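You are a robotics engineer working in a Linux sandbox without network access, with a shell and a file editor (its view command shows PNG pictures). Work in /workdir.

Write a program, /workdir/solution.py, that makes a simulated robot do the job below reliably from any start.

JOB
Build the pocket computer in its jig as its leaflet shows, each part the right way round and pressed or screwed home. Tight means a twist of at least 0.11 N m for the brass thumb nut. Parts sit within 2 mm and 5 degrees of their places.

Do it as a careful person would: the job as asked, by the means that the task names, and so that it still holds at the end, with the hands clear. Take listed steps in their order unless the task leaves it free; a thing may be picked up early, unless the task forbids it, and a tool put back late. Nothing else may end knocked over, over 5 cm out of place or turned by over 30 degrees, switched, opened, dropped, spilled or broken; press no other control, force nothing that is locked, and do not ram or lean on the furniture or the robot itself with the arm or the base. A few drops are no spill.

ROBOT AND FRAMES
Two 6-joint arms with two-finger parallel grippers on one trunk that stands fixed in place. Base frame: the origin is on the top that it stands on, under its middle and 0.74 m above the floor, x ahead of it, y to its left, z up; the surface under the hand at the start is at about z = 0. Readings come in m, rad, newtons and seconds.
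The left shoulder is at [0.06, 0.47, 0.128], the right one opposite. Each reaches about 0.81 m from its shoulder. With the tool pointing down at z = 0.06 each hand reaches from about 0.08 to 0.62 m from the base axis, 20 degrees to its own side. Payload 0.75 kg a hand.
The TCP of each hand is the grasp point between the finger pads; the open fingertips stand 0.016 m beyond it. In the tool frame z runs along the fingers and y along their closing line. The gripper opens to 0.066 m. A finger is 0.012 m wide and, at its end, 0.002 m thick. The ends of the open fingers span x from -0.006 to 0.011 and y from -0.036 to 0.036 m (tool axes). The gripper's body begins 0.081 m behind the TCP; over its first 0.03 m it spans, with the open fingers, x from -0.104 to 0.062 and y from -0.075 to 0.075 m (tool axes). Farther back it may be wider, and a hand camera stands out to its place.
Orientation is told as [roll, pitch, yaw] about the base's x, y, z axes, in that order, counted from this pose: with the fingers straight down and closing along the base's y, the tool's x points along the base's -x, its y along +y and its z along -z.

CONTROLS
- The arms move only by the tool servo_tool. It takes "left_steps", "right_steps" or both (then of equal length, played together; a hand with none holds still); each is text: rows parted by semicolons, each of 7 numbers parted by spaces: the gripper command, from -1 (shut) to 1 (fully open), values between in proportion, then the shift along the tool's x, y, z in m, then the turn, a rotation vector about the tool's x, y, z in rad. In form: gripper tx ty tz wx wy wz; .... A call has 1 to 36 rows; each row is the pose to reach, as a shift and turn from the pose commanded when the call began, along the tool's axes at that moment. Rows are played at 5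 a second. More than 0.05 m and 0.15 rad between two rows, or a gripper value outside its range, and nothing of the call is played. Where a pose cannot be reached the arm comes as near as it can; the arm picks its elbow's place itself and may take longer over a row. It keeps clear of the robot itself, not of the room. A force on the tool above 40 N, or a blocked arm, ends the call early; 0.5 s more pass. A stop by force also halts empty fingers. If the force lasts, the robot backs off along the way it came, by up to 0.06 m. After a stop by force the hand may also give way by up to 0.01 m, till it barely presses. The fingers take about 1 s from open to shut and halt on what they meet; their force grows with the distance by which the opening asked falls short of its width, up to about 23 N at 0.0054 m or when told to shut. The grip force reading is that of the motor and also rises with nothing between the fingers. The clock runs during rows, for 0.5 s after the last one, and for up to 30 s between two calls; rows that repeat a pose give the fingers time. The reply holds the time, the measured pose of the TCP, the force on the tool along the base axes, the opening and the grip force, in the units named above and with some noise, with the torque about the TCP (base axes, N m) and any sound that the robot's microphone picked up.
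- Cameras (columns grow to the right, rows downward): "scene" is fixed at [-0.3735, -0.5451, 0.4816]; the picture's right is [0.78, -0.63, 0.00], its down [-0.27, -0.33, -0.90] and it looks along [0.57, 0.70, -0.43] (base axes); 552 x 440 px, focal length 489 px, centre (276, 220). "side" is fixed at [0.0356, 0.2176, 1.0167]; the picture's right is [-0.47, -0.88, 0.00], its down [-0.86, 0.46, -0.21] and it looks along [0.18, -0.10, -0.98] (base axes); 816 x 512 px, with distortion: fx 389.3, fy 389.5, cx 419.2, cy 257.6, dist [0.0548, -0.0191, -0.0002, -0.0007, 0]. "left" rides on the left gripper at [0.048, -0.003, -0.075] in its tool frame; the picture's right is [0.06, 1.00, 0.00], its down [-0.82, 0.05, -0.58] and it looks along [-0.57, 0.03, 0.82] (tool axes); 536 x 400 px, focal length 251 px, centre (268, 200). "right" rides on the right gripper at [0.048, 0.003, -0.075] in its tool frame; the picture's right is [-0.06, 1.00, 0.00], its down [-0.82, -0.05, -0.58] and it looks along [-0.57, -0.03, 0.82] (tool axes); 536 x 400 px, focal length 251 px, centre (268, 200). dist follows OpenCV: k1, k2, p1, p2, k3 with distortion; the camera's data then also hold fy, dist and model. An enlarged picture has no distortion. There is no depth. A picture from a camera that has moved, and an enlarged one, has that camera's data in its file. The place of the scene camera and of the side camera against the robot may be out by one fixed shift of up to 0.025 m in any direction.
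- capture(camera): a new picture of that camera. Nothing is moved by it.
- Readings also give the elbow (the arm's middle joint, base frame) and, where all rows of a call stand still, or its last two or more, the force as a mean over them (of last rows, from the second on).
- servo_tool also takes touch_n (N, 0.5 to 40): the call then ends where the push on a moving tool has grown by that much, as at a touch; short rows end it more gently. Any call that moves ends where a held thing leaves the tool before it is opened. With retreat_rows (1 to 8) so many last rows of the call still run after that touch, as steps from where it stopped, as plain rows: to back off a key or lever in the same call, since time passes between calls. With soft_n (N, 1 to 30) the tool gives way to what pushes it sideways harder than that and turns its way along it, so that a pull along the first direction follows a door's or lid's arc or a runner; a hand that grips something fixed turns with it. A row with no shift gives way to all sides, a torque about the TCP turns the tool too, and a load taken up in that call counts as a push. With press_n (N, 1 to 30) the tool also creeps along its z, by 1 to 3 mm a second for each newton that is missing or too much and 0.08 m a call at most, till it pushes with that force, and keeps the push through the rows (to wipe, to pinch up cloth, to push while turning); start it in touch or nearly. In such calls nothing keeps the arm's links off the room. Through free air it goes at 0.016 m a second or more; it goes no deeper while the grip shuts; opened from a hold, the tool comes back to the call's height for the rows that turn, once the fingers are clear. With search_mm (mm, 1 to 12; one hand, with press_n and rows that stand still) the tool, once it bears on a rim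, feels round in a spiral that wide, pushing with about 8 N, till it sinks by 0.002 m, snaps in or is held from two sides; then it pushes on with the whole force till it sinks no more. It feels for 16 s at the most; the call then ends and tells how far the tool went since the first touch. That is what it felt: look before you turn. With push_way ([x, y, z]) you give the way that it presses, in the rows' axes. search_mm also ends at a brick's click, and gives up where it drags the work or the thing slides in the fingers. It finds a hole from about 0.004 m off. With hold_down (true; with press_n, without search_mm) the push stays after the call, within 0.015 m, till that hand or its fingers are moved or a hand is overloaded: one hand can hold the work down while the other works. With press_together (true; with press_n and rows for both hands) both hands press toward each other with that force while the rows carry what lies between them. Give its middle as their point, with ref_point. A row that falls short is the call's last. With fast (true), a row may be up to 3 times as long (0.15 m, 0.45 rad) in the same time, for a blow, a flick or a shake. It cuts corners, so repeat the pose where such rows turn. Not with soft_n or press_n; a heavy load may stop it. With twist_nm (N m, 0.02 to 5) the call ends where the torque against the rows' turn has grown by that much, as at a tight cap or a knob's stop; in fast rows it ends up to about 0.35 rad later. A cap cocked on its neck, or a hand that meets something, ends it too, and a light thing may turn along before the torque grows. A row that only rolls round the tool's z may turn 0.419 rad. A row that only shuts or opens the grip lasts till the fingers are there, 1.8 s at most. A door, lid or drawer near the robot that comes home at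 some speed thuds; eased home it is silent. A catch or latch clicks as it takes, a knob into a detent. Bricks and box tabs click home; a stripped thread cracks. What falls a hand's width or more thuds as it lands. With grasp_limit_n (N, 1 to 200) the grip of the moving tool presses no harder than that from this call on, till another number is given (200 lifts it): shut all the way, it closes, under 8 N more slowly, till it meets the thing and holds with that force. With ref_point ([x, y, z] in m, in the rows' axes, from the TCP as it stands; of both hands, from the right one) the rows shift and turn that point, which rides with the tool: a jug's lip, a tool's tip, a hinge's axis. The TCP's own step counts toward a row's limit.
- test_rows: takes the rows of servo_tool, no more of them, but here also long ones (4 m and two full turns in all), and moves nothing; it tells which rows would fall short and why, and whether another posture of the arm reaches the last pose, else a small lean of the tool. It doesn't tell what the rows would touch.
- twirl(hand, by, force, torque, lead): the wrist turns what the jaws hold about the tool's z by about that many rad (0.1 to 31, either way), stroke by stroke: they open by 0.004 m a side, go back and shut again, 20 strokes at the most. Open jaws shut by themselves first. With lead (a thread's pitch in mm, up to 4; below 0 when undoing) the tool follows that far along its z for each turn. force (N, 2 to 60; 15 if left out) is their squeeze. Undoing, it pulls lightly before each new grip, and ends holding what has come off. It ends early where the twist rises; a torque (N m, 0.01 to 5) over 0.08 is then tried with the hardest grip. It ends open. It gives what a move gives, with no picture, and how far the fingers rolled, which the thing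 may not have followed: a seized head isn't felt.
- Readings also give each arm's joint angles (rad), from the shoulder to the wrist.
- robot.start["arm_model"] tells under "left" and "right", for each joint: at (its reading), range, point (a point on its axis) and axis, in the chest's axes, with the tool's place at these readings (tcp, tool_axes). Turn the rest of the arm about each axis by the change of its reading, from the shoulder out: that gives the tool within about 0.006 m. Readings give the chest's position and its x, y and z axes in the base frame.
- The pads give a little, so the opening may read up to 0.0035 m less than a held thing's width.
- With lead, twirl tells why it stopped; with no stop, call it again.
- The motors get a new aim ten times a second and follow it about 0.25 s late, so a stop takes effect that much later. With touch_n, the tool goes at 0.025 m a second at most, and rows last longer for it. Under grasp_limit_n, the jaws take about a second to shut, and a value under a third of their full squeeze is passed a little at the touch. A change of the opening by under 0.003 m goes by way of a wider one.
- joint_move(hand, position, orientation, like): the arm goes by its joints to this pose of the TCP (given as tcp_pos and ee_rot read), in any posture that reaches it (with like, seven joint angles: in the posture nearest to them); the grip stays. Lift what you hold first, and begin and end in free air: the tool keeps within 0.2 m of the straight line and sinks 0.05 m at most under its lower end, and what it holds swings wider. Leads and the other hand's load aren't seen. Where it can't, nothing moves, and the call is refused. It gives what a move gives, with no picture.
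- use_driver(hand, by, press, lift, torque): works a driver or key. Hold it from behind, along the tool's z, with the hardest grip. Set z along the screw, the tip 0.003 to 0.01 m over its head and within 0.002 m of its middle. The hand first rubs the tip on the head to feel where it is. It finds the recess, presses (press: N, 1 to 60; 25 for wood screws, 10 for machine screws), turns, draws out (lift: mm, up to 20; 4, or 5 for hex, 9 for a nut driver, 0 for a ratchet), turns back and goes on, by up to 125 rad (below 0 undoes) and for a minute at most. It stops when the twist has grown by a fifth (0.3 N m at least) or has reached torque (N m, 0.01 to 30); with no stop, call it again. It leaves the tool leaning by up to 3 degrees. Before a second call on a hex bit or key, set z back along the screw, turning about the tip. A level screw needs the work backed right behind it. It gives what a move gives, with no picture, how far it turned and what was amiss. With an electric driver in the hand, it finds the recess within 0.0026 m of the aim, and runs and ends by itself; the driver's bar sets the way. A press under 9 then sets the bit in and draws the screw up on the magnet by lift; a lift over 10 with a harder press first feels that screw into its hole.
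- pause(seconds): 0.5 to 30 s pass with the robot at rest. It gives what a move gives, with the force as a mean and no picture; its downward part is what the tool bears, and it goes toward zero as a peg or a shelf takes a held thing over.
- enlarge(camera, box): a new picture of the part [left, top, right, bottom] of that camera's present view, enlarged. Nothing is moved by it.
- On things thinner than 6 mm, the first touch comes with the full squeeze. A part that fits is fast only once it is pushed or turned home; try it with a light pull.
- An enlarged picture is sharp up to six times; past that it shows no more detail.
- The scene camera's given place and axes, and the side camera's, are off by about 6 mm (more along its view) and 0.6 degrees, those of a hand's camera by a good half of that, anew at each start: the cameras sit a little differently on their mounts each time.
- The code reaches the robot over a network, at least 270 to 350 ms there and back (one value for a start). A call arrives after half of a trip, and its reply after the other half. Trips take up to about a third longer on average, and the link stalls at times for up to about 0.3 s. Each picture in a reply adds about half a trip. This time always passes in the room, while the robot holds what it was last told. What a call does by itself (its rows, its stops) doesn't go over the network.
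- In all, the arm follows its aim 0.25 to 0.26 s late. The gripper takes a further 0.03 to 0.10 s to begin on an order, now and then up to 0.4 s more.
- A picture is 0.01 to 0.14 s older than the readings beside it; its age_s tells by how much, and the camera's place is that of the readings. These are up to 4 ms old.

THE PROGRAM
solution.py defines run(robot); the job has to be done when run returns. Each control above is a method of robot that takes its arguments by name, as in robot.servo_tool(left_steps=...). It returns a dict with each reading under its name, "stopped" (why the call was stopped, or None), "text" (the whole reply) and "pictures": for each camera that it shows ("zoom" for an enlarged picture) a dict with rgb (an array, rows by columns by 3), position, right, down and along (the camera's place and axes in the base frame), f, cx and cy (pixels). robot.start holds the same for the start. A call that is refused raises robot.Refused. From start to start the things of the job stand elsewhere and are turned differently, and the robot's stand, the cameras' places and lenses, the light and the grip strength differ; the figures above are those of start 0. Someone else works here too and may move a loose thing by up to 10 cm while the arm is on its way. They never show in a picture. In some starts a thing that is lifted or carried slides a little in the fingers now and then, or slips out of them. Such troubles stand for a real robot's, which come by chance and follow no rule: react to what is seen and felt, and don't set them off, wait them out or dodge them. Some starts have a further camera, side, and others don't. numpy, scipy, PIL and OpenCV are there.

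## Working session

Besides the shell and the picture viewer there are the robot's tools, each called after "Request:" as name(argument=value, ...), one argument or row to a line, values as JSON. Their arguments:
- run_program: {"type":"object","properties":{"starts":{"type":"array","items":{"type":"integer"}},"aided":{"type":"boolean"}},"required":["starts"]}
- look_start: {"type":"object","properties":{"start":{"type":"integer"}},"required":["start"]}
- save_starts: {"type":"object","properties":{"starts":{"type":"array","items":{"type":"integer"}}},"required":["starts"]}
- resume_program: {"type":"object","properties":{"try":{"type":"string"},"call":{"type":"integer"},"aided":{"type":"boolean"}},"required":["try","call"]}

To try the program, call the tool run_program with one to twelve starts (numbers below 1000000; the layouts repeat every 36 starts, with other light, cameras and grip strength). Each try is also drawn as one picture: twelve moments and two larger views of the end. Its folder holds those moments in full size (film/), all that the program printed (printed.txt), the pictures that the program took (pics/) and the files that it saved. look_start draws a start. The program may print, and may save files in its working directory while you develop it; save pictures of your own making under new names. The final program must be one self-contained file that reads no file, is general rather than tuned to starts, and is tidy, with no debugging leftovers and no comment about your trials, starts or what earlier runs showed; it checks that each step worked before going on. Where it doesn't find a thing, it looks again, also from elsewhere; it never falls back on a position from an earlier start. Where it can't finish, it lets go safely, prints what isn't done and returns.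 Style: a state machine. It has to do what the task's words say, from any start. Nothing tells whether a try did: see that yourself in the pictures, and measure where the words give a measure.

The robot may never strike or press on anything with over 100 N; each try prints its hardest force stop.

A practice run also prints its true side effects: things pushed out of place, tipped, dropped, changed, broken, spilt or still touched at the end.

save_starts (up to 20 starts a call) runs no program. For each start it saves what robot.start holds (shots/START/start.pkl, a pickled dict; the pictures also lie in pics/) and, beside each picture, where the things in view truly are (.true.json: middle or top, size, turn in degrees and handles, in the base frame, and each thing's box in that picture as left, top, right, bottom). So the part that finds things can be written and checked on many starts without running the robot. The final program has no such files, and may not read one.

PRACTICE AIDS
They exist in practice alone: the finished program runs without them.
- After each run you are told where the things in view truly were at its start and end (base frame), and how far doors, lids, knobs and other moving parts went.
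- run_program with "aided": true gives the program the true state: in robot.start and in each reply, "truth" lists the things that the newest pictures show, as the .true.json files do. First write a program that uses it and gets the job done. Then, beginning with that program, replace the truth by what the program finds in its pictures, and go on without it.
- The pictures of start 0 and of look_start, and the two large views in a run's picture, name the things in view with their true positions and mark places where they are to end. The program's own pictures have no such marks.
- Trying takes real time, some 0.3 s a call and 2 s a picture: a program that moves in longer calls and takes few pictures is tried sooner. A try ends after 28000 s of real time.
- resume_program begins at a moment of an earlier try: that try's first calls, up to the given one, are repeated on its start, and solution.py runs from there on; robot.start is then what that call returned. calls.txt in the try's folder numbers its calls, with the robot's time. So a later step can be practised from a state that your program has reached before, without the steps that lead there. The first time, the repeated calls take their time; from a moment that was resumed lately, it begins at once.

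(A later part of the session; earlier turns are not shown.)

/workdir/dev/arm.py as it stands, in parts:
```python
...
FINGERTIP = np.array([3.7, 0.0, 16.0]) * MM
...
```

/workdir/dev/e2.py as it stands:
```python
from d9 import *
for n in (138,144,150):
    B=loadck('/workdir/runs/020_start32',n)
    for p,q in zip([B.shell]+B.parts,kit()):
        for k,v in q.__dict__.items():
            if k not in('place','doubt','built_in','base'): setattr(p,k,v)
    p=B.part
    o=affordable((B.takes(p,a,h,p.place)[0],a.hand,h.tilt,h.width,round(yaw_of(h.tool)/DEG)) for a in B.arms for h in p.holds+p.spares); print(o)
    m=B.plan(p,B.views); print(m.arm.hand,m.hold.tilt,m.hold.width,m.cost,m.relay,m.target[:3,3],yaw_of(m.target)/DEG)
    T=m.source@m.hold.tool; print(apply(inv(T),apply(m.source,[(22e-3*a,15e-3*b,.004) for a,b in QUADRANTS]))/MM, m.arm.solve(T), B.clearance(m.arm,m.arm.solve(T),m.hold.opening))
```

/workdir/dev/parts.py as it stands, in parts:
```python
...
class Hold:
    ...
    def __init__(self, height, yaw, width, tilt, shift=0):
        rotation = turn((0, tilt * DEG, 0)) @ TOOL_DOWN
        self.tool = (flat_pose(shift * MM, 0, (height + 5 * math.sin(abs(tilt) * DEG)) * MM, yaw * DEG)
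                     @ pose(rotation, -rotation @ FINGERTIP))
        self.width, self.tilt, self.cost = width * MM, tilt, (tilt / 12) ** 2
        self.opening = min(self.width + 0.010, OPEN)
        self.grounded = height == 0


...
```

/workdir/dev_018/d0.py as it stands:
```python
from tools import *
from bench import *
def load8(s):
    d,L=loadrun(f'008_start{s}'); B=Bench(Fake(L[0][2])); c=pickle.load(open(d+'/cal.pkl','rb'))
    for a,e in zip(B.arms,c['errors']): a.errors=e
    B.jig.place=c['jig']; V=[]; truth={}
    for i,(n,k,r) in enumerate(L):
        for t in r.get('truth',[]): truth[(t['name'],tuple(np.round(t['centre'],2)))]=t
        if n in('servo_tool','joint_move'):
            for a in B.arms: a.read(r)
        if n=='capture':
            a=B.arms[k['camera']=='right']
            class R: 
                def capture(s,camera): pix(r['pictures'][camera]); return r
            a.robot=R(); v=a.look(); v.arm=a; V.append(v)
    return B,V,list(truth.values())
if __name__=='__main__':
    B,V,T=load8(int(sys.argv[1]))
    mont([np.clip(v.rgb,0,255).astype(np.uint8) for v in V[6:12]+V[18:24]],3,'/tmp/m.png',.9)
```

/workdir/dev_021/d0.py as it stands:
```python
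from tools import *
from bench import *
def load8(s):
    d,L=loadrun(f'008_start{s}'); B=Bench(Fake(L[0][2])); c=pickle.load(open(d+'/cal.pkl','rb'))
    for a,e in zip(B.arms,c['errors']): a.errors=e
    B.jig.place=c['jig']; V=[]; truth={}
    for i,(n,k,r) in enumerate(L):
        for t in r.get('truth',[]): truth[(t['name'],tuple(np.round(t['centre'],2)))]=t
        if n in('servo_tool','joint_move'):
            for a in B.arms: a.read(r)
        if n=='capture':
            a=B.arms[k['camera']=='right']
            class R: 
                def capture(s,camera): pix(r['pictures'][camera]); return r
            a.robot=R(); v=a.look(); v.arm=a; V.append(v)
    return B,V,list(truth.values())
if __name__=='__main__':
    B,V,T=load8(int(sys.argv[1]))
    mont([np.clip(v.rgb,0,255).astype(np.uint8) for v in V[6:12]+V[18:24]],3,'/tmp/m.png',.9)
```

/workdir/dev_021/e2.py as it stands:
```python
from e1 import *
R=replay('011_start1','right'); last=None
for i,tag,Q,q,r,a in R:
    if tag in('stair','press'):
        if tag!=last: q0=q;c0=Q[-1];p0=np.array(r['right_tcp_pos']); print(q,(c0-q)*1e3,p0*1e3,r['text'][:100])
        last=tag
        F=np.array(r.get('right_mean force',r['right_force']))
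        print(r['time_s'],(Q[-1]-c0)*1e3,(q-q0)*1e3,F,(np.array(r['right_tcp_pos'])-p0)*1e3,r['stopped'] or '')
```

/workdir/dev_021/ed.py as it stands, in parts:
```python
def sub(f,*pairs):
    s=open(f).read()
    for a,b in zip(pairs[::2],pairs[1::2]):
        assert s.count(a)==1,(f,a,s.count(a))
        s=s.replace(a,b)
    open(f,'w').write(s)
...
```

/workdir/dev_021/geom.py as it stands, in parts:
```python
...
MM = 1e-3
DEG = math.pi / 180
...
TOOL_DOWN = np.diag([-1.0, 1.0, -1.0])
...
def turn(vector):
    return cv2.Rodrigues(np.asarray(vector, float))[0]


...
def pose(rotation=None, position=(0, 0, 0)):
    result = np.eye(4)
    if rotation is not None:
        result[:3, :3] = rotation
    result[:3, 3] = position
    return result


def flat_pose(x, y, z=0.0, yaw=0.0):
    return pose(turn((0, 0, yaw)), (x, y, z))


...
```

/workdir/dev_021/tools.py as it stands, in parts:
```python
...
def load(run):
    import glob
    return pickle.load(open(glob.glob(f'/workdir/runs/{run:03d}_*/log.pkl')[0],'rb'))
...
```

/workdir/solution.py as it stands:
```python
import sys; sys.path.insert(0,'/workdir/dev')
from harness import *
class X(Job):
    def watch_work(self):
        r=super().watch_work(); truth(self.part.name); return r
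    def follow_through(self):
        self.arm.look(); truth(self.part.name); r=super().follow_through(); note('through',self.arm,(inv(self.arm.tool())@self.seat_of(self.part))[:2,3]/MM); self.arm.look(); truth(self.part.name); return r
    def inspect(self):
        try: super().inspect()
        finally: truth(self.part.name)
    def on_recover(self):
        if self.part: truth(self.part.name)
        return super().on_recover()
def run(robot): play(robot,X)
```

```bash
cd /workdir; cat > dev/e5.py <<'E'
import pickle,sys,numpy as np
L=pickle.load(open(f'/workdir/runs/{sys.argv[1]}/log.pkl','rb'))
for n in range(int(sys.argv[2]),int(sys.argv[3])+1):
    c=L[n]; h='left' if 'left' in str(c[1]) else 'right'; r=c[2]; a=c[1]
    if c[0] in('capture','enlarge'):
        T=r.get('truth') or []
        if isinstance(T,dict): T=T.get('things',T)
        print(n,'cap',[(t['name'][-5:],[round(x*1e3) for x in t['centre']],t['yaw'],t['tilt']) for t in T if any(k in t['name'] for k in ('frame','nut'))]); continue
    rows=a.get(h+'_steps','').split(';')
    print(n,h[0],len(rows),rows[-1].split(' ')[0][:5],rows[-1].split(' ')[-1][:5],a.get('grasp_limit_n',''),'q6',r.get(h+'_joint angles')[6],'p',np.round(np.array(r.get(h+'_tcp_pos'))*1e3,1),'w',r[h+'_grip_width'],'gf',r[h+'_grasp_force'],'F',r[h+'_force'],'M',r[h+'_moment'][2],(r['stopped'] or '')[:40])
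E
python dev/e5.py 023_start34 600 690
```

```text
600 r 3 -1.00 0.000  q6 2.751 p [249.9  -4.   53.1] w 0.0129 gf 24.0 F [-1.5, -4.3, 9.3] M -0.06 
601 cap [('frame', [246, 52, 22], -88.0, 1), ('b nut', [244, 114, 39], 87.0, 1), ('b nut', [248, 4, 44], 158.0, 1)]
602 cap [('frame', [246, 52, 22], -88.0, 1), ('b nut', [244, 114, 39], 87.0, 1), ('b nut', [248, 4, 44], 158.0, 1)]
603 r 3 -1.00 0.001  q6 2.751 p [249.9  -3.8  53.2] w 0.0129 gf 23.8 F [-0.7, -1.1, 0.8] M -0.05 
604 r 2 -0.33 0.000  q6 2.751 p [250.   -3.7  53.3] w 0.0221 gf 0.0 F [-1.3, -3.9, -0.8] M -0.01 
605 r 4 -0.33 -0.00  q6 2.751 p [249.8  -3.8  62.6] w 0.0221 gf 0.0 F [-0.6, -0.4, -2.2] M -0.02 
606 r 4 1.000 -0.00  q6 2.745 p [249.3  -5.1  85.2] w 0.0661 gf 0.0 F [-0.5, -0.3, -1.5] M 0.09 
607 r 18 1.000 -1.52  q6 0.452 p [ 257.4 -380.8  200.7] w 0.0661 gf 0.1 F [-1.1, -1.0, 0.9] M -0.02 
608 l 18 1.000 -1.57  q6 2.744 p [244.8   4.1  95.9] w 0.0661 gf 0.0 F [-0.4, 0.3, 0.6] M -0.02 
609 cap [('frame', [247, 52, 22], -88.0, 1), ('b nut', [244, 114, 39], 87.0, 1), ('b nut', [249, 4, 44], 158.0, 1)]
610 l 4 -0.24 -0.03  q6 2.793 p [248.9   7.  105.4] w 0.0255 gf 0.0 F [1.2, -3.3, 1.5] M -0.04 
611 cap [('frame', [247, 52, 22], -88.0, 1), ('b nut', [244, 114, 39], 87.0, 1), ('b nut', [249, 4, 44], 158.0, 1)]
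612 l 4 -0.24 0.004  q6 2.793 p [245.7  10.3  64.2] w 0.0255 gf 0.1 F [-3.0, 6.7, -2.2] M 0.05 
613 cap [('frame', [247, 52, 22], -88.0, 1), ('b nut', [244, 114, 39], 87.0, 1), ('b nut', [249, 4, 44], 158.0, 1)]
614 l 4 -0.24 -0.00  q6 2.801 p [248.2   8.6  65.4] w 0.0255 gf 0.1 F [0.4, 2.0, -1.4] M 0.0 
615 cap [('frame', [247, 52, 22], -88.0, 1), ('b nut', [244, 114, 39], 87.0, 1), ('b nut', [249, 4, 44], 158.0, 1)]
616 l 4 -0.24 0.001  q6 2.796 p [248.3   7.6  65.2] w 0.0255 gf 0.0 F [2.6, -3.4, -1.3] M -0.06 
617 cap [('frame', [247, 52, 22], -88.0, 1), ('b nut', [244, 114, 39], 87.0, 1), ('b nut', [249, 4, 44], 158.0, 1)]
618 l 4 -0.24 -0.00  q6 2.796 p [247.9   7.9  65.4] w 0.0255 gf 0.0 F [3.4, -7.9, 0.2] M -0.06 
619 cap [('frame', [247, 52, 22], -88.0, 1), ('b nut', [244, 114, 39], 87.0, 1), ('b nut', [249, 4, 44], 158.0, 1)]
620 l 4 -0.24 0.000  q6 2.796 p [246.7   9.8  66.6] w 0.0255 gf 0.0 F [-1.4, 3.6, -1.3] M -0.04 
621 cap [('frame', [247, 52, 22], -88.0, 1), ('b nut', [244, 114, 39], 87.0, 1), ('b nut', [249, 4, 44], 158.0, 1)]
622 l 4 -0.24 0.000  q6 2.798 p [247.6   6.9  66.7] w 0.0255 gf 0.0 F [1.1, -5.0, -0.5] M 0.02 
623 l 3 -0.24 -0.00  q6 2.798 p [248.4   7.1  66.5] w 0.0255 gf 0.0 F [2.0, -4.1, 0.1] M -0.06 
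624 l 2 -0.24 0.000  q6 2.798 p [248.3   7.2  66.5] w 0.0255 gf 0.1 F [2.0, -5.5, -1.0] M -0.07 
625 l 4 -0.24 0.001  q6 2.78 p [247.5   4.2  52.3] w 0.0255 gf 0.0 F [-2.4, 5.9, -0.8] M 0.04 
626 l 3 -0.24 0.074  q6 2.707 p [247.    4.2  52.4] w 0.0255 gf 0.1 F [-2.4, 3.3, -1.5] M 0.05 
627 cap [('frame', [247, 52, 22], -88.0, 1), ('b nut', [244, 114, 39], 87.0, 1), ('b nut', [249, 4, 44], 158.0, 1)]
628 l 4 -0.24 -0.00  q6 2.7 p [249.8   3.3  52.1] w 0.0255 gf 0.2 F [1.2, -3.1, -0.1] M 0.0 
629 l 4 -0.24 0.000  q6 2.7 p [248.8   4.   51.1] w 0.0255 gf 0.1 F [0.0, -1.9, -0.2] M -0.01 
630 l 2 -1.00 0.000 5 q6 2.7 p [249.    4.1  51.1] w 0.0134 gf 7.0 F [0.3, 0.3, 0.4] M -0.02 
631 l 18 -1.00 5.399  q6 -2.697 p [248.8   4.3  51. ] w 0.0134 gf 7.4 F [-0.9, 2.5, -0.2] M 0.07 
632 l 3 -1.00 0.000  q6 -2.698 p [248.7   4.3  51. ] w 0.0134 gf 7.0 F [-1.6, 2.1, 0.3] M 0.03 
633 l 2 -0.24 0.000  q6 -2.698 p [249.4   5.1  51. ] w 0.0255 gf 0.1 F [0.9, 0.2, -1.5] M -0.03 
634 l 18 -0.24 -5.39  q6 2.693 p [249.5   3.9  51.3] w 0.0255 gf 0.0 F [2.9, -7.7, -0.2] M -0.07 
635 cap [('frame', [247, 52, 22], -87.0, 1), ('b nut', [244, 115, 39], 87.0, 1), ('b nut', [249, 5, 43], -153.0, 1)]
636 l 2 -1.00 0.000 5 q6 2.697 p [249.2   3.8  51.2] w 0.0137 gf 5.9 F [2.5, -6.2, -0.1] M 0.0 
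637 l 18 -1.00 5.399  q6 -2.702 p [249.3   3.9  51.2] w 0.0134 gf 6.2 F [-1.2, 2.8, 0.1] M 0.07 
638 l 3 -1.00 0.001  q6 -2.702 p [249.7   4.   51.2] w 0.0134 gf 5.2 F [0.2, -1.5, -0.3] M 0.0 
639 l 2 -0.24 0.000  q6 -2.702 p [249.4   3.9  51.2] w 0.0255 gf 0.1 F [-0.3, 0.4, -0.4] M 0.04 
640 l 18 -0.24 -5.40  q6 2.691 p [249.5   3.9  51.4] w 0.0255 gf 0.0 F [0.6, -0.3, -1.4] M -0.1 
641 cap [('frame', [247, 52, 22], -87.0, 1), ('b nut', [244, 115, 39], 87.0, 1), ('b nut', [249, 5, 42], -108.0, 1)]
642 l 4 -0.24 0.009  q6 2.691 p [249.2   5.4  48. ] w 0.0255 gf 0.0 F [0.1, -1.7, -0.8] M 0.02 
643 l 4 -0.24 0.000  q6 2.691 p [250.    5.1  48.5] w 0.0255 gf 0.1 F [1.7, -3.1, -1.2] M -0.05 
644 l 4 -0.24 -0.00  q6 2.688 p [249.8   5.1  51.3] w 0.0255 gf 0.0 F [0.1, -2.0, -0.7] M -0.06 
645 l 2 -1.00 0.000 5 q6 2.69 p [249.9   5.1  51.4] w 0.014 gf 3.3 F [0.1, 0.3, -0.6] M 0.02 
646 l 18 -1.00 5.387  q6 -2.688 p [250.2   4.1  51.7] w 0.0134 gf 4.0 F [-1.8, 2.6, 0.8] M 0.1 
647 l 3 -1.00 -0.01  q6 -2.688 p [250.5   4.3  51.9] w 0.0134 gf 4.1 F [0.0, -0.7, 0.1] M -0.02 
648 l 2 -0.24 0.000  q6 -2.688 p [250.    4.5  51.9] w 0.0255 gf 0.0 F [-0.8, 1.0, -0.5] M 0.0 
649 l 18 -0.24 -5.38  q6 2.693 p [250.6   3.7  50.9] w 0.0255 gf 0.0 F [3.3, -6.5, -1.2] M -0.08 
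650 cap [('frame', [247, 53, 22], -87.0, 1), ('b nut', [244, 115, 39], 88.0, 1), ('b nut', [250, 5, 42], -61.0, 1)]
651 l 2 -1.00 0.000 5 q6 2.697 p [250.1   3.8  50.9] w 0.014 gf 6.3 F [0.3, 0.2, 0.1] M -0.02 
652 l 18 -1.00 5.399  q6 -2.691 p [250.2   3.7  51. ] w 0.0134 gf 5.5 F [1.7, -5.7, 0.1] M 0.11 
653 l 3 -1.00 -0.00  q6 -2.695 p [250.2   3.7  51.1] w 0.0134 gf 5.1 F [0.1, -3.3, -0.3] M 0.12 
654 l 2 -0.24 0.000  q6 -2.695 p [249.9   4.   51. ] w 0.0255 gf 0.1 F [-1.3, -0.4, -0.9] M 0.04 
655 l 18 -0.24 -5.39  q6 2.693 p [250.    4.4  51.1] w 0.0255 gf 0.0 F [-0.1, 1.4, -1.3] M -0.11 
656 cap [('frame', [247, 52, 22], -87.0, 1), ('b nut', [244, 115, 39], 88.0, 1), ('b nut', [250, 5, 41], -16.0, 1)]
657 l 2 -1.00 0.000 5 q6 2.7 p [250.    4.6  51.5] w 0.014 gf 6.1 F [-2.0, 4.8, 0.3] M -0.05 
658 l 18 -1.00 5.399  q6 -2.695 p [249.6   3.6  51.8] w 0.0134 gf 5.4 F [0.2, -2.2, 0.1] M 0.13 
659 l 3 -1.00 -0.00  q6 -2.697 p [249.6   3.6  51.7] w 0.0134 gf 5.4 F [1.5, -2.9, 0.3] M 0.11 
660 l 2 -0.24 0.000  q6 -2.697 p [249.1   3.9  51.7] w 0.0255 gf 0.0 F [-0.7, 0.2, -1.2] M 0.01 
661 l 18 -0.24 -5.39  q6 2.69 p [249.6   4.5  52.2] w 0.0255 gf 0.1 F [0.8, 0.1, -0.6] M -0.06 
662 cap [('frame', [247, 52, 22], -87.0, 1), ('b nut', [244, 114, 39], 88.0, 1), ('b nut', [250, 4, 40], 28.0, 1)]
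663 l 4 -0.24 0.011  q6 2.69 p [249.9   5.6  49.9] w 0.0255 gf 0.2 F [-2.6, 6.1, -1.3] M -0.01 
664 l 4 -0.24 0.000  q6 2.69 p [250.    4.8  50.4] w 0.0255 gf 0.0 F [1.4, 0.3, -0.6] M 0.01 
665 l 2 -1.00 0.000 5 q6 2.69 p [249.9   5.   50.7] w 0.014 gf 5.5 F [-2.2, 5.7, 0.4] M -0.02 
666 l 18 -1.00 5.388  q6 -2.695 p [250.2   4.9  50.5] w 0.0134 gf 5.4 F [-1.9, 3.9, -0.8] M 0.02 
667 l 3 -1.00 -0.00  q6 -2.697 p [250.1   4.9  50.5] w 0.0134 gf 5.4 F [1.2, -2.6, -1.1] M 0.13 
668 l 2 -0.24 0.000  q6 -2.697 p [250.5   5.6  50.5] w 0.0255 gf 0.0 F [-1.3, 3.6, -0.5] M -0.02 
669 l 18 -0.24 -5.39  q6 2.691 p [250.1   5.3  50.6] w 0.0255 gf 0.1 F [0.3, -0.4, -0.9] M -0.09 
670 cap [('frame', [248, 53, 22], -87.0, 1), ('b nut', [244, 115, 39], 88.0, 1), ('b nut', [251, 5, 40], 73.0, 1)]
671 l 4 -0.24 0.010  q6 2.691 p [251.    3.8  50.7] w 0.0255 gf 0.2 F [2.5, -4.8, -0.4] M 0.04 
672 l 4 -0.24 0.000  q6 2.691 p [250.8   6.1  50.8] w 0.0255 gf 0.1 F [-2.6, 4.0, -1.3] M 0.05 
673 l 2 -1.00 0.000 5 q6 2.691 p [251.    5.9  50.9] w 0.014 gf 6.6 F [1.1, -2.2, -0.3] M -0.03 
674 l 18 -1.00 5.391  q6 -2.697 p [250.8   6.   51.1] w 0.0134 gf 4.9 F [-3.3, 4.8, 0.5] M 0.09 
675 l 3 -1.00 -0.00  q6 -2.697 p [250.8   6.2  51.2] w 0.0134 gf 4.2 F [0.4, -1.8, 0.3] M -0.05 
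676 l 2 -0.24 0.000  q6 -2.697 p [250.3   6.7  51. ] w 0.0255 gf 0.1 F [-2.6, 4.0, -1.0] M 0.04 
677 l 4 -0.24 0.000  q6 -2.705 p [249.8   5.9  51.2] w 0.0255 gf 0.1 F [-3.7, 6.6, -1.0] M 0.07 
678 l 18 -0.24 -5.40  q6 2.697 p [251.    4.8  51.1] w 0.0255 gf 0.1 F [1.2, -0.3, -1.7] M -0.05 
679 cap [('frame', [249, 54, 22], -86.0, 2), ('b nut', [245, 116, 39], 89.0, 2), ('b nut', [252, 6, 39], 161.0, 2)]
680 l 4 -0.24 0.006  q6 2.688 p [252.2  10.8  49.5] w 0.0255 gf 0.0 F [-2.0, 5.3, -0.5] M -0.03 
681 l 4 -0.24 0.000  q6 2.688 p [252.1   8.9  49.7] w 0.0255 gf 0.1 F [-1.6, 2.0, -2.1] M 0.02 
682 l 2 -1.00 0.000 200 q6 2.688 p [252.5   9.2  49.8] w 0.0132 gf 24.3 F [-3.4, 6.3, -0.7] M 0.0 
683 l 35 -1.00 4.687  q6 0.651 p [258.5  -4.6  60.4] w 0.0 gf 17.6 F [-0.9, 3.2, -1.6] M -0.07 stopped in row 15 (left hand): the held 
684 l 2 -0.24 0.000  q6 0.651 p [259.1  -4.6  60.6] w 0.0249 gf 0.0 F [0.6, 0.5, -0.6] M -0.04 
685 l 2 -0.24 0.000  q6 0.651 p [259.1  -4.6  60.6] w 0.0249 gf 0.1 F [-0.4, -0.3, -0.1] M -0.07 
686 l 3 -0.24 0.000  q6 0.651 p [257.6  -1.5  65.3] w 0.0249 gf 0.0 F [1.0, -0.1, -4.8] M -0.06 
687 l 1    q6 0.651 p [258.3  -1.3  66.2] w 0.0249 gf 0.1 F [-0.5, 1.2, -0.7] M -0.07 
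688 l 4 -0.24 0.002  q6 0.653 p [252.    6.8  59.9] w 0.0249 gf 0.1 F [2.0, -3.7, -0.1] M -0.04 
689 l 4 -0.24 0.000  q6 0.651 p [252.5   5.1  56.9] w 0.0246 gf 0.0 F [0.5, -1.5, 7.2] M -0.05 
690 l 4 -0.24 0.001  q6 0.651 p [253.1   4.3  57.1] w 0.0244 gf 0.0 F [-1.1, 1.2, 5.9] M 0.05 
```

```bash
cd /workdir; python dev/e5.py 023_start34 440 600 | awk '/cap/ {k=$0; sub(/^[0-9]+ /,"",k); if (k!=p) print; p=k; next} /200|stopped/ {print}' | cut -c1-200
```

```text
441 cap [('frame', [244, 49, 21], -90.0, 0), ('b nut', [244, 112, 42], 112.0, 0), ('b nut', [52, -127, 6], -92.0, 0)]
459 cap [('frame', [244, 50, 21], -90.0, 0), ('b nut', [245, 113, 42], 169.0, 0), ('b nut', [52, -127, 6], -92.0, 0)]
467 cap [('frame', [244, 50, 21], -90.0, 0), ('b nut', [244, 113, 41], -147.0, 0), ('b nut', [52, -127, 6], -92.0, 0)]
473 cap [('frame', [244, 50, 21], -90.0, 0), ('b nut', [244, 113, 40], -101.0, 0), ('b nut', [52, -127, 6], -92.0, 0)]
481 cap [('frame', [244, 50, 21], -90.0, 0), ('b nut', [244, 113, 39], -54.0, 0), ('b nut', [52, -127, 6], -92.0, 0)]
489 cap [('frame', [244, 50, 21], -90.0, 0), ('b nut', [245, 113, 39], -2.0, 0), ('b nut', [52, -127, 6], -92.0, 0)]
497 cap [('frame', [244, 50, 21], -90.0, 0), ('b nut', [245, 112, 38], 53.0, 0), ('b nut', [52, -127, 6], -92.0, 0)]
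505 cap [('frame', [244, 50, 21], -90.0, 0), ('b nut', [245, 112, 37], 123.0, 0), ('b nut', [52, -127, 6], -92.0, 0)]
509 l 2 -1.00 0.000 200 q6 2.695 p [245.1 115.3  50.4] w 0.0132 gf 23.8 F [0.1, 1.1, 0.3] M 0.05 
516 cap [('frame', [244, 50, 20], -90.0, 0), ('b nut', [245, 112, 37], 86.0, 0), ('b nut', [52, -127, 6], -92.0, 0)]
519 l 2 -1.00 0.000 200 q6 2.697 p [245.7 114.5  50.5] w 0.0137 gf 24.2 F [-0.6, 0.4, -0.3] M 0.04 
520 l 35 -1.00 4.698  q6 1.197 p [253.  112.7  51.1] w 0.0134 gf 24.2 F [-0.4, 2.6, -0.3] M -0.02 stopped in row 12 (left hand): the torqu
521 cap [('frame', [244, 50, 20], -90.0, 0), ('b nut', [244, 113, 37], 86.0, 0), ('b nut', [52, -127, 6], -92.0, 0)]
523 cap [('frame', [244, 50, 21], -90.0, 0), ('b nut', [244, 113, 38], 86.0, 0), ('b nut', [52, -127, 6], -92.0, 0)]
532 cap [('frame', [244, 50, 20], -90.0, 0), ('b nut', [244, 113, 37], 86.0, 0), ('b nut', [52, -127, 6], -92.0, 0)]
536 l 2 -1.00 0.000 200 q6 2.698 p [245.3 116.   48.6] w 0.0137 gf 24.4 F [-0.9, 1.9, -0.6] M -0.03 
537 l 35 -1.00 4.698  q6 1.201 p [261.1 115.8  54.1] w 0.0 gf 17.1 F [-0.7, 3.9, 0.0] M -0.04 stopped in row 12 (left hand): the held 
545 cap [('frame', [247, 53, 22], -87.0, 2), ('b nut', [244, 115, 39], 88.0, 2), ('b nut', [52, -127, 6], -92.0, 0)]
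547 l 2 -1.00 0.000 200 q6 2.709 p [244.9 115.   50.6] w 0.0137 gf 23.9 F [0.0, -0.8, -0.3] M -0.02 
548 l 35 -1.00 4.704  q6 2.124 p [246.3 115.7  50.6] w 0.0132 gf 23.7 F [-0.8, 2.9, -0.3] M -0.05 stopped in row 6 (left hand): the torque
549 cap [('frame', [246, 52, 22], -88.0, 1), ('b nut', [244, 114, 39], 87.0, 1), ('b nut', [52, -127, 6], -92.0, 0)]
559 l 13 1.000 0.627  q6 0.401 p [262.  381.7 200.6] w 0.0661 gf 0.0 F [-1.4, -0.2, -1.2] M 0.04 
572 r 2 -1.00 0.000 200 q6 1.606 p [  59.2 -131.9   14.5] w 0.0137 gf 24.0 F [-0.3, 1.1, -0.5] M -0.03 
576 cap [('frame', [246, 52, 22], -88.0, 1), ('b nut', [244, 114, 39], 87.0, 1), ('b nut', [53, -126, 67], -92.0, 0)]
579 cap [('frame', [246, 52, 22], -88.0, 1), ('b nut', [244, 114, 39], 87.0, 1), ('b nut', [252, 4, 68], 157.0, 1)]
582 cap [('frame', [246, 52, 22], -88.0, 1), ('b nut', [244, 114, 39], 87.0, 1), ('b nut', [250, 4, 54], 157.0, 1)]
585 cap [('frame', [246, 52, 22], -88.0, 1), ('b nut', [244, 114, 39], 87.0, 1), ('b nut', [249, 5, 52], 157.0, 1)]
591 cap [('frame', [246, 52, 22], -88.0, 1), ('b nut', [244, 114, 39], 87.0, 1), ('b nut', [249, 5, 51], 157.0, 1)]
594 cap [('frame', [246, 52, 22], -88.0, 1), ('b nut', [244, 114, 39], 87.0, 1), ('b nut', [248, 4, 52], 157.0, 1)]
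```

```bash
cd /workdir/dev; cat ed.py; python - <<'E'
from ed import *
sub('parts.py','''        rotation = turn((0, tilt * DEG, 0)) @ TOOL_DOWN
        self.tool = (flat_pose(shift * MM, 0, (height + 5 * math.sin(abs(tilt) * DEG)) * MM, yaw * DEG)
                     @ pose(rotation, -rotation @ FINGERTIP))
''','''        rotation, lean = turn((0, tilt * DEG, 0)) @ TOOL_DOWN, math.sin(tilt * DEG)
        tip = np.array([-6.4 * lean, 0, height + 5 * abs(lean)]) * MM       # a leaning pad touches with its low corner
        self.tool = flat_pose(shift * MM, 0, 0, yaw * DEG) @ pose(rotation, tip - rotation @ FINGERTIP)
''')
E
python e2.py; cat d6.py
```

```text
def sub(f,*pairs):
    s=open(f).read()
    for a,b in zip(pairs[::2],pairs[1::2]):
        assert s.count(a)==1,(f,a,s.count(a))
        s=s.replace(a,b)
    open(f,'w').write(s)
def between(f,a,b,new):
    s=open(f).read(); i=s.index(a); j=s.index(b,i) if b else len(s); open(f,'w').write(s[:i]+new+s[j:])
[(np.float64(4.1804040760063845), 'right', 30, 0.052000000000000005, 124), (np.float64(8.501215036873331), 'right', 20, 0.052000000000000005, 124)]
right 30 0.052000000000000005 9.909176888566513 True [0.12 0.06 0.  ] 0.0
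[[  1.79  26.63  13.17]
 [ 23.1   -9.85  25.47]
 [  1.56 -26.63  13.03]
 [-19.74   9.85   0.73]] [ 1.2  -0.04  2.56  0.04  1.13 -0.02] 0.0036431708187555922
[(np.float64(3.981937115714186), 'right', 30, 0.052000000000000005, 124), (np.float64(8.267927244356313), 'right', 20, 0.052000000000000005, 124)]
right 30 0.052000000000000005 9.710709928274316 True [0.12 0.06 0.  ] 0.0
[[  1.79  26.63  13.17]
 [ 23.1   -9.85  25.47]
 [  1.56 -26.63  13.03]
 [-19.74   9.85   0.73]] [ 1.2  -0.03  2.56  0.04  1.13 -0.02] 0.004036166644389327
[(np.float64(4.0276257208325665), 'right', 30, 0.052000000000000005, 124), (np.float64(8.341153254842794), 'right', 20, 0.052000000000000005, 124)]
right 30 0.052000000000000005 9.756398533392696 True [0.12 0.06 0.  ] 0.0
[[  1.79  26.63  13.17]
 [ 23.1   -9.85  25.47]
 [  1.56 -26.63  13.03]
 [-19.74   9.85   0.73]] [ 1.2  -0.03  2.56  0.04  1.13 -0.02] 0.0039448436278781696
import d0,json
from d0 import *
from planner import *
def truthbench(s):
    d=pickle.load(open(f'/workdir/shots/{s}/start.pkl','rb')); T={}
    for f in glob.glob(f'/workdir/shots/{s}/pics/*.true.json'):
        for t in json.load(open(f))['things']: T[(t['name'],tuple(t['centre']))]=t
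    T=list(T.values()); B=Planner(Fake(d))
    sh=[t for t in T if t['name']=='back shell']
    B.jig.place=flat_pose(*(sh[0]['centre'][:2] if sh else (.245 if s!=14 else .195,0)),0,-90*DEG)
    lf=[t for t in T if t['name']=='pocket computer leaflet']; B.known=bool(sh and lf)
    B.leaflet.place=flat_pose(*lf[0]['centre'][:2],0,lf[0]['yaw']*DEG)@flat_pose(0,-.0995) if lf else B.jig.place@flat_pose(0,.22)
    for p in B.parts:
        t=[t for t in T if t['name']==p.name and not t.get('used')]
        if t: t[0]['used']=1; p.place=flat_pose(*t[0]['centre'][:2],max(t[0]['centre'][2]-.009,0)*('cell' in p.name),t[0]['yaw']*DEG)
    return B
class Wide(View):
    def __init__(s):
        im=np.full((400,400,3),180,np.uint8); View.__init__(s,dict(rgb=im,f=1000,cx=200,cy=200),np.array([180.]*3)); s.place=pose(np.diag([1.,-1,-1]),(.25,0,3))
if __name__=='__main__':
  for s in map(int,sys.argv[1:]):
    B=truthbench(s)
    if not B.known: continue
    t0=time.time(); o=[]
    for p in B.parts:
        if p.place is None: o.append('?'); continue
        txt=p.name.split()[-1][:4]+':'
        for k in range(3):
            try: m=B.plan(p,[Wide()])
            except Setback as e: txt+='FAIL'; break
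            room=B.clearance(m.arm,m.arm.solve(m.source@m.hold.tool),m.hold.opening)
            txt+=(f'<r{room*1e3:.0f}>' if room<.015 else '')+m.arm.hand[0].upper()+(f'{m.hold.tilt}' if m.hold.tilt else '')+(f'[{m.cost:.1f}]' if m.cost>1.5 else '')
            if not m.relay: break
            p.place=m.target; txt+=f'>({m.target[0,3]:.2f},{m.target[1,3]:.2f})'
        p.built_in=p.seat; o+=[txt]*(len(txt)>6)
    print(s,B.jig.place[:2,3],' '.join(o),f'{time.time()-t0:.0f}s',flush=True)
```

```bash
cd /workdir; ls resume.txt; cat solution.py | head -3; cd dev; python d6.py 0 5 7 14 2>&1 | tail
```

```text
import sys; sys.path.insert(0,'/workdir/dev')
from harness import *
class X(Job):
0 [0.24 0.15] boar:R[2.9]>(0.14,-0.06)L modu:R[2.9]>(0.12,0.07)L spea:R[3.0]>(0.18,-0.00)L unit:L-10 5s
5 [0.24 0.  ] cell:<r2>R-20[14.6]>(0.13,-0.05)L 2s
ls: cannot access 'resume.txt': No such file or directory
```

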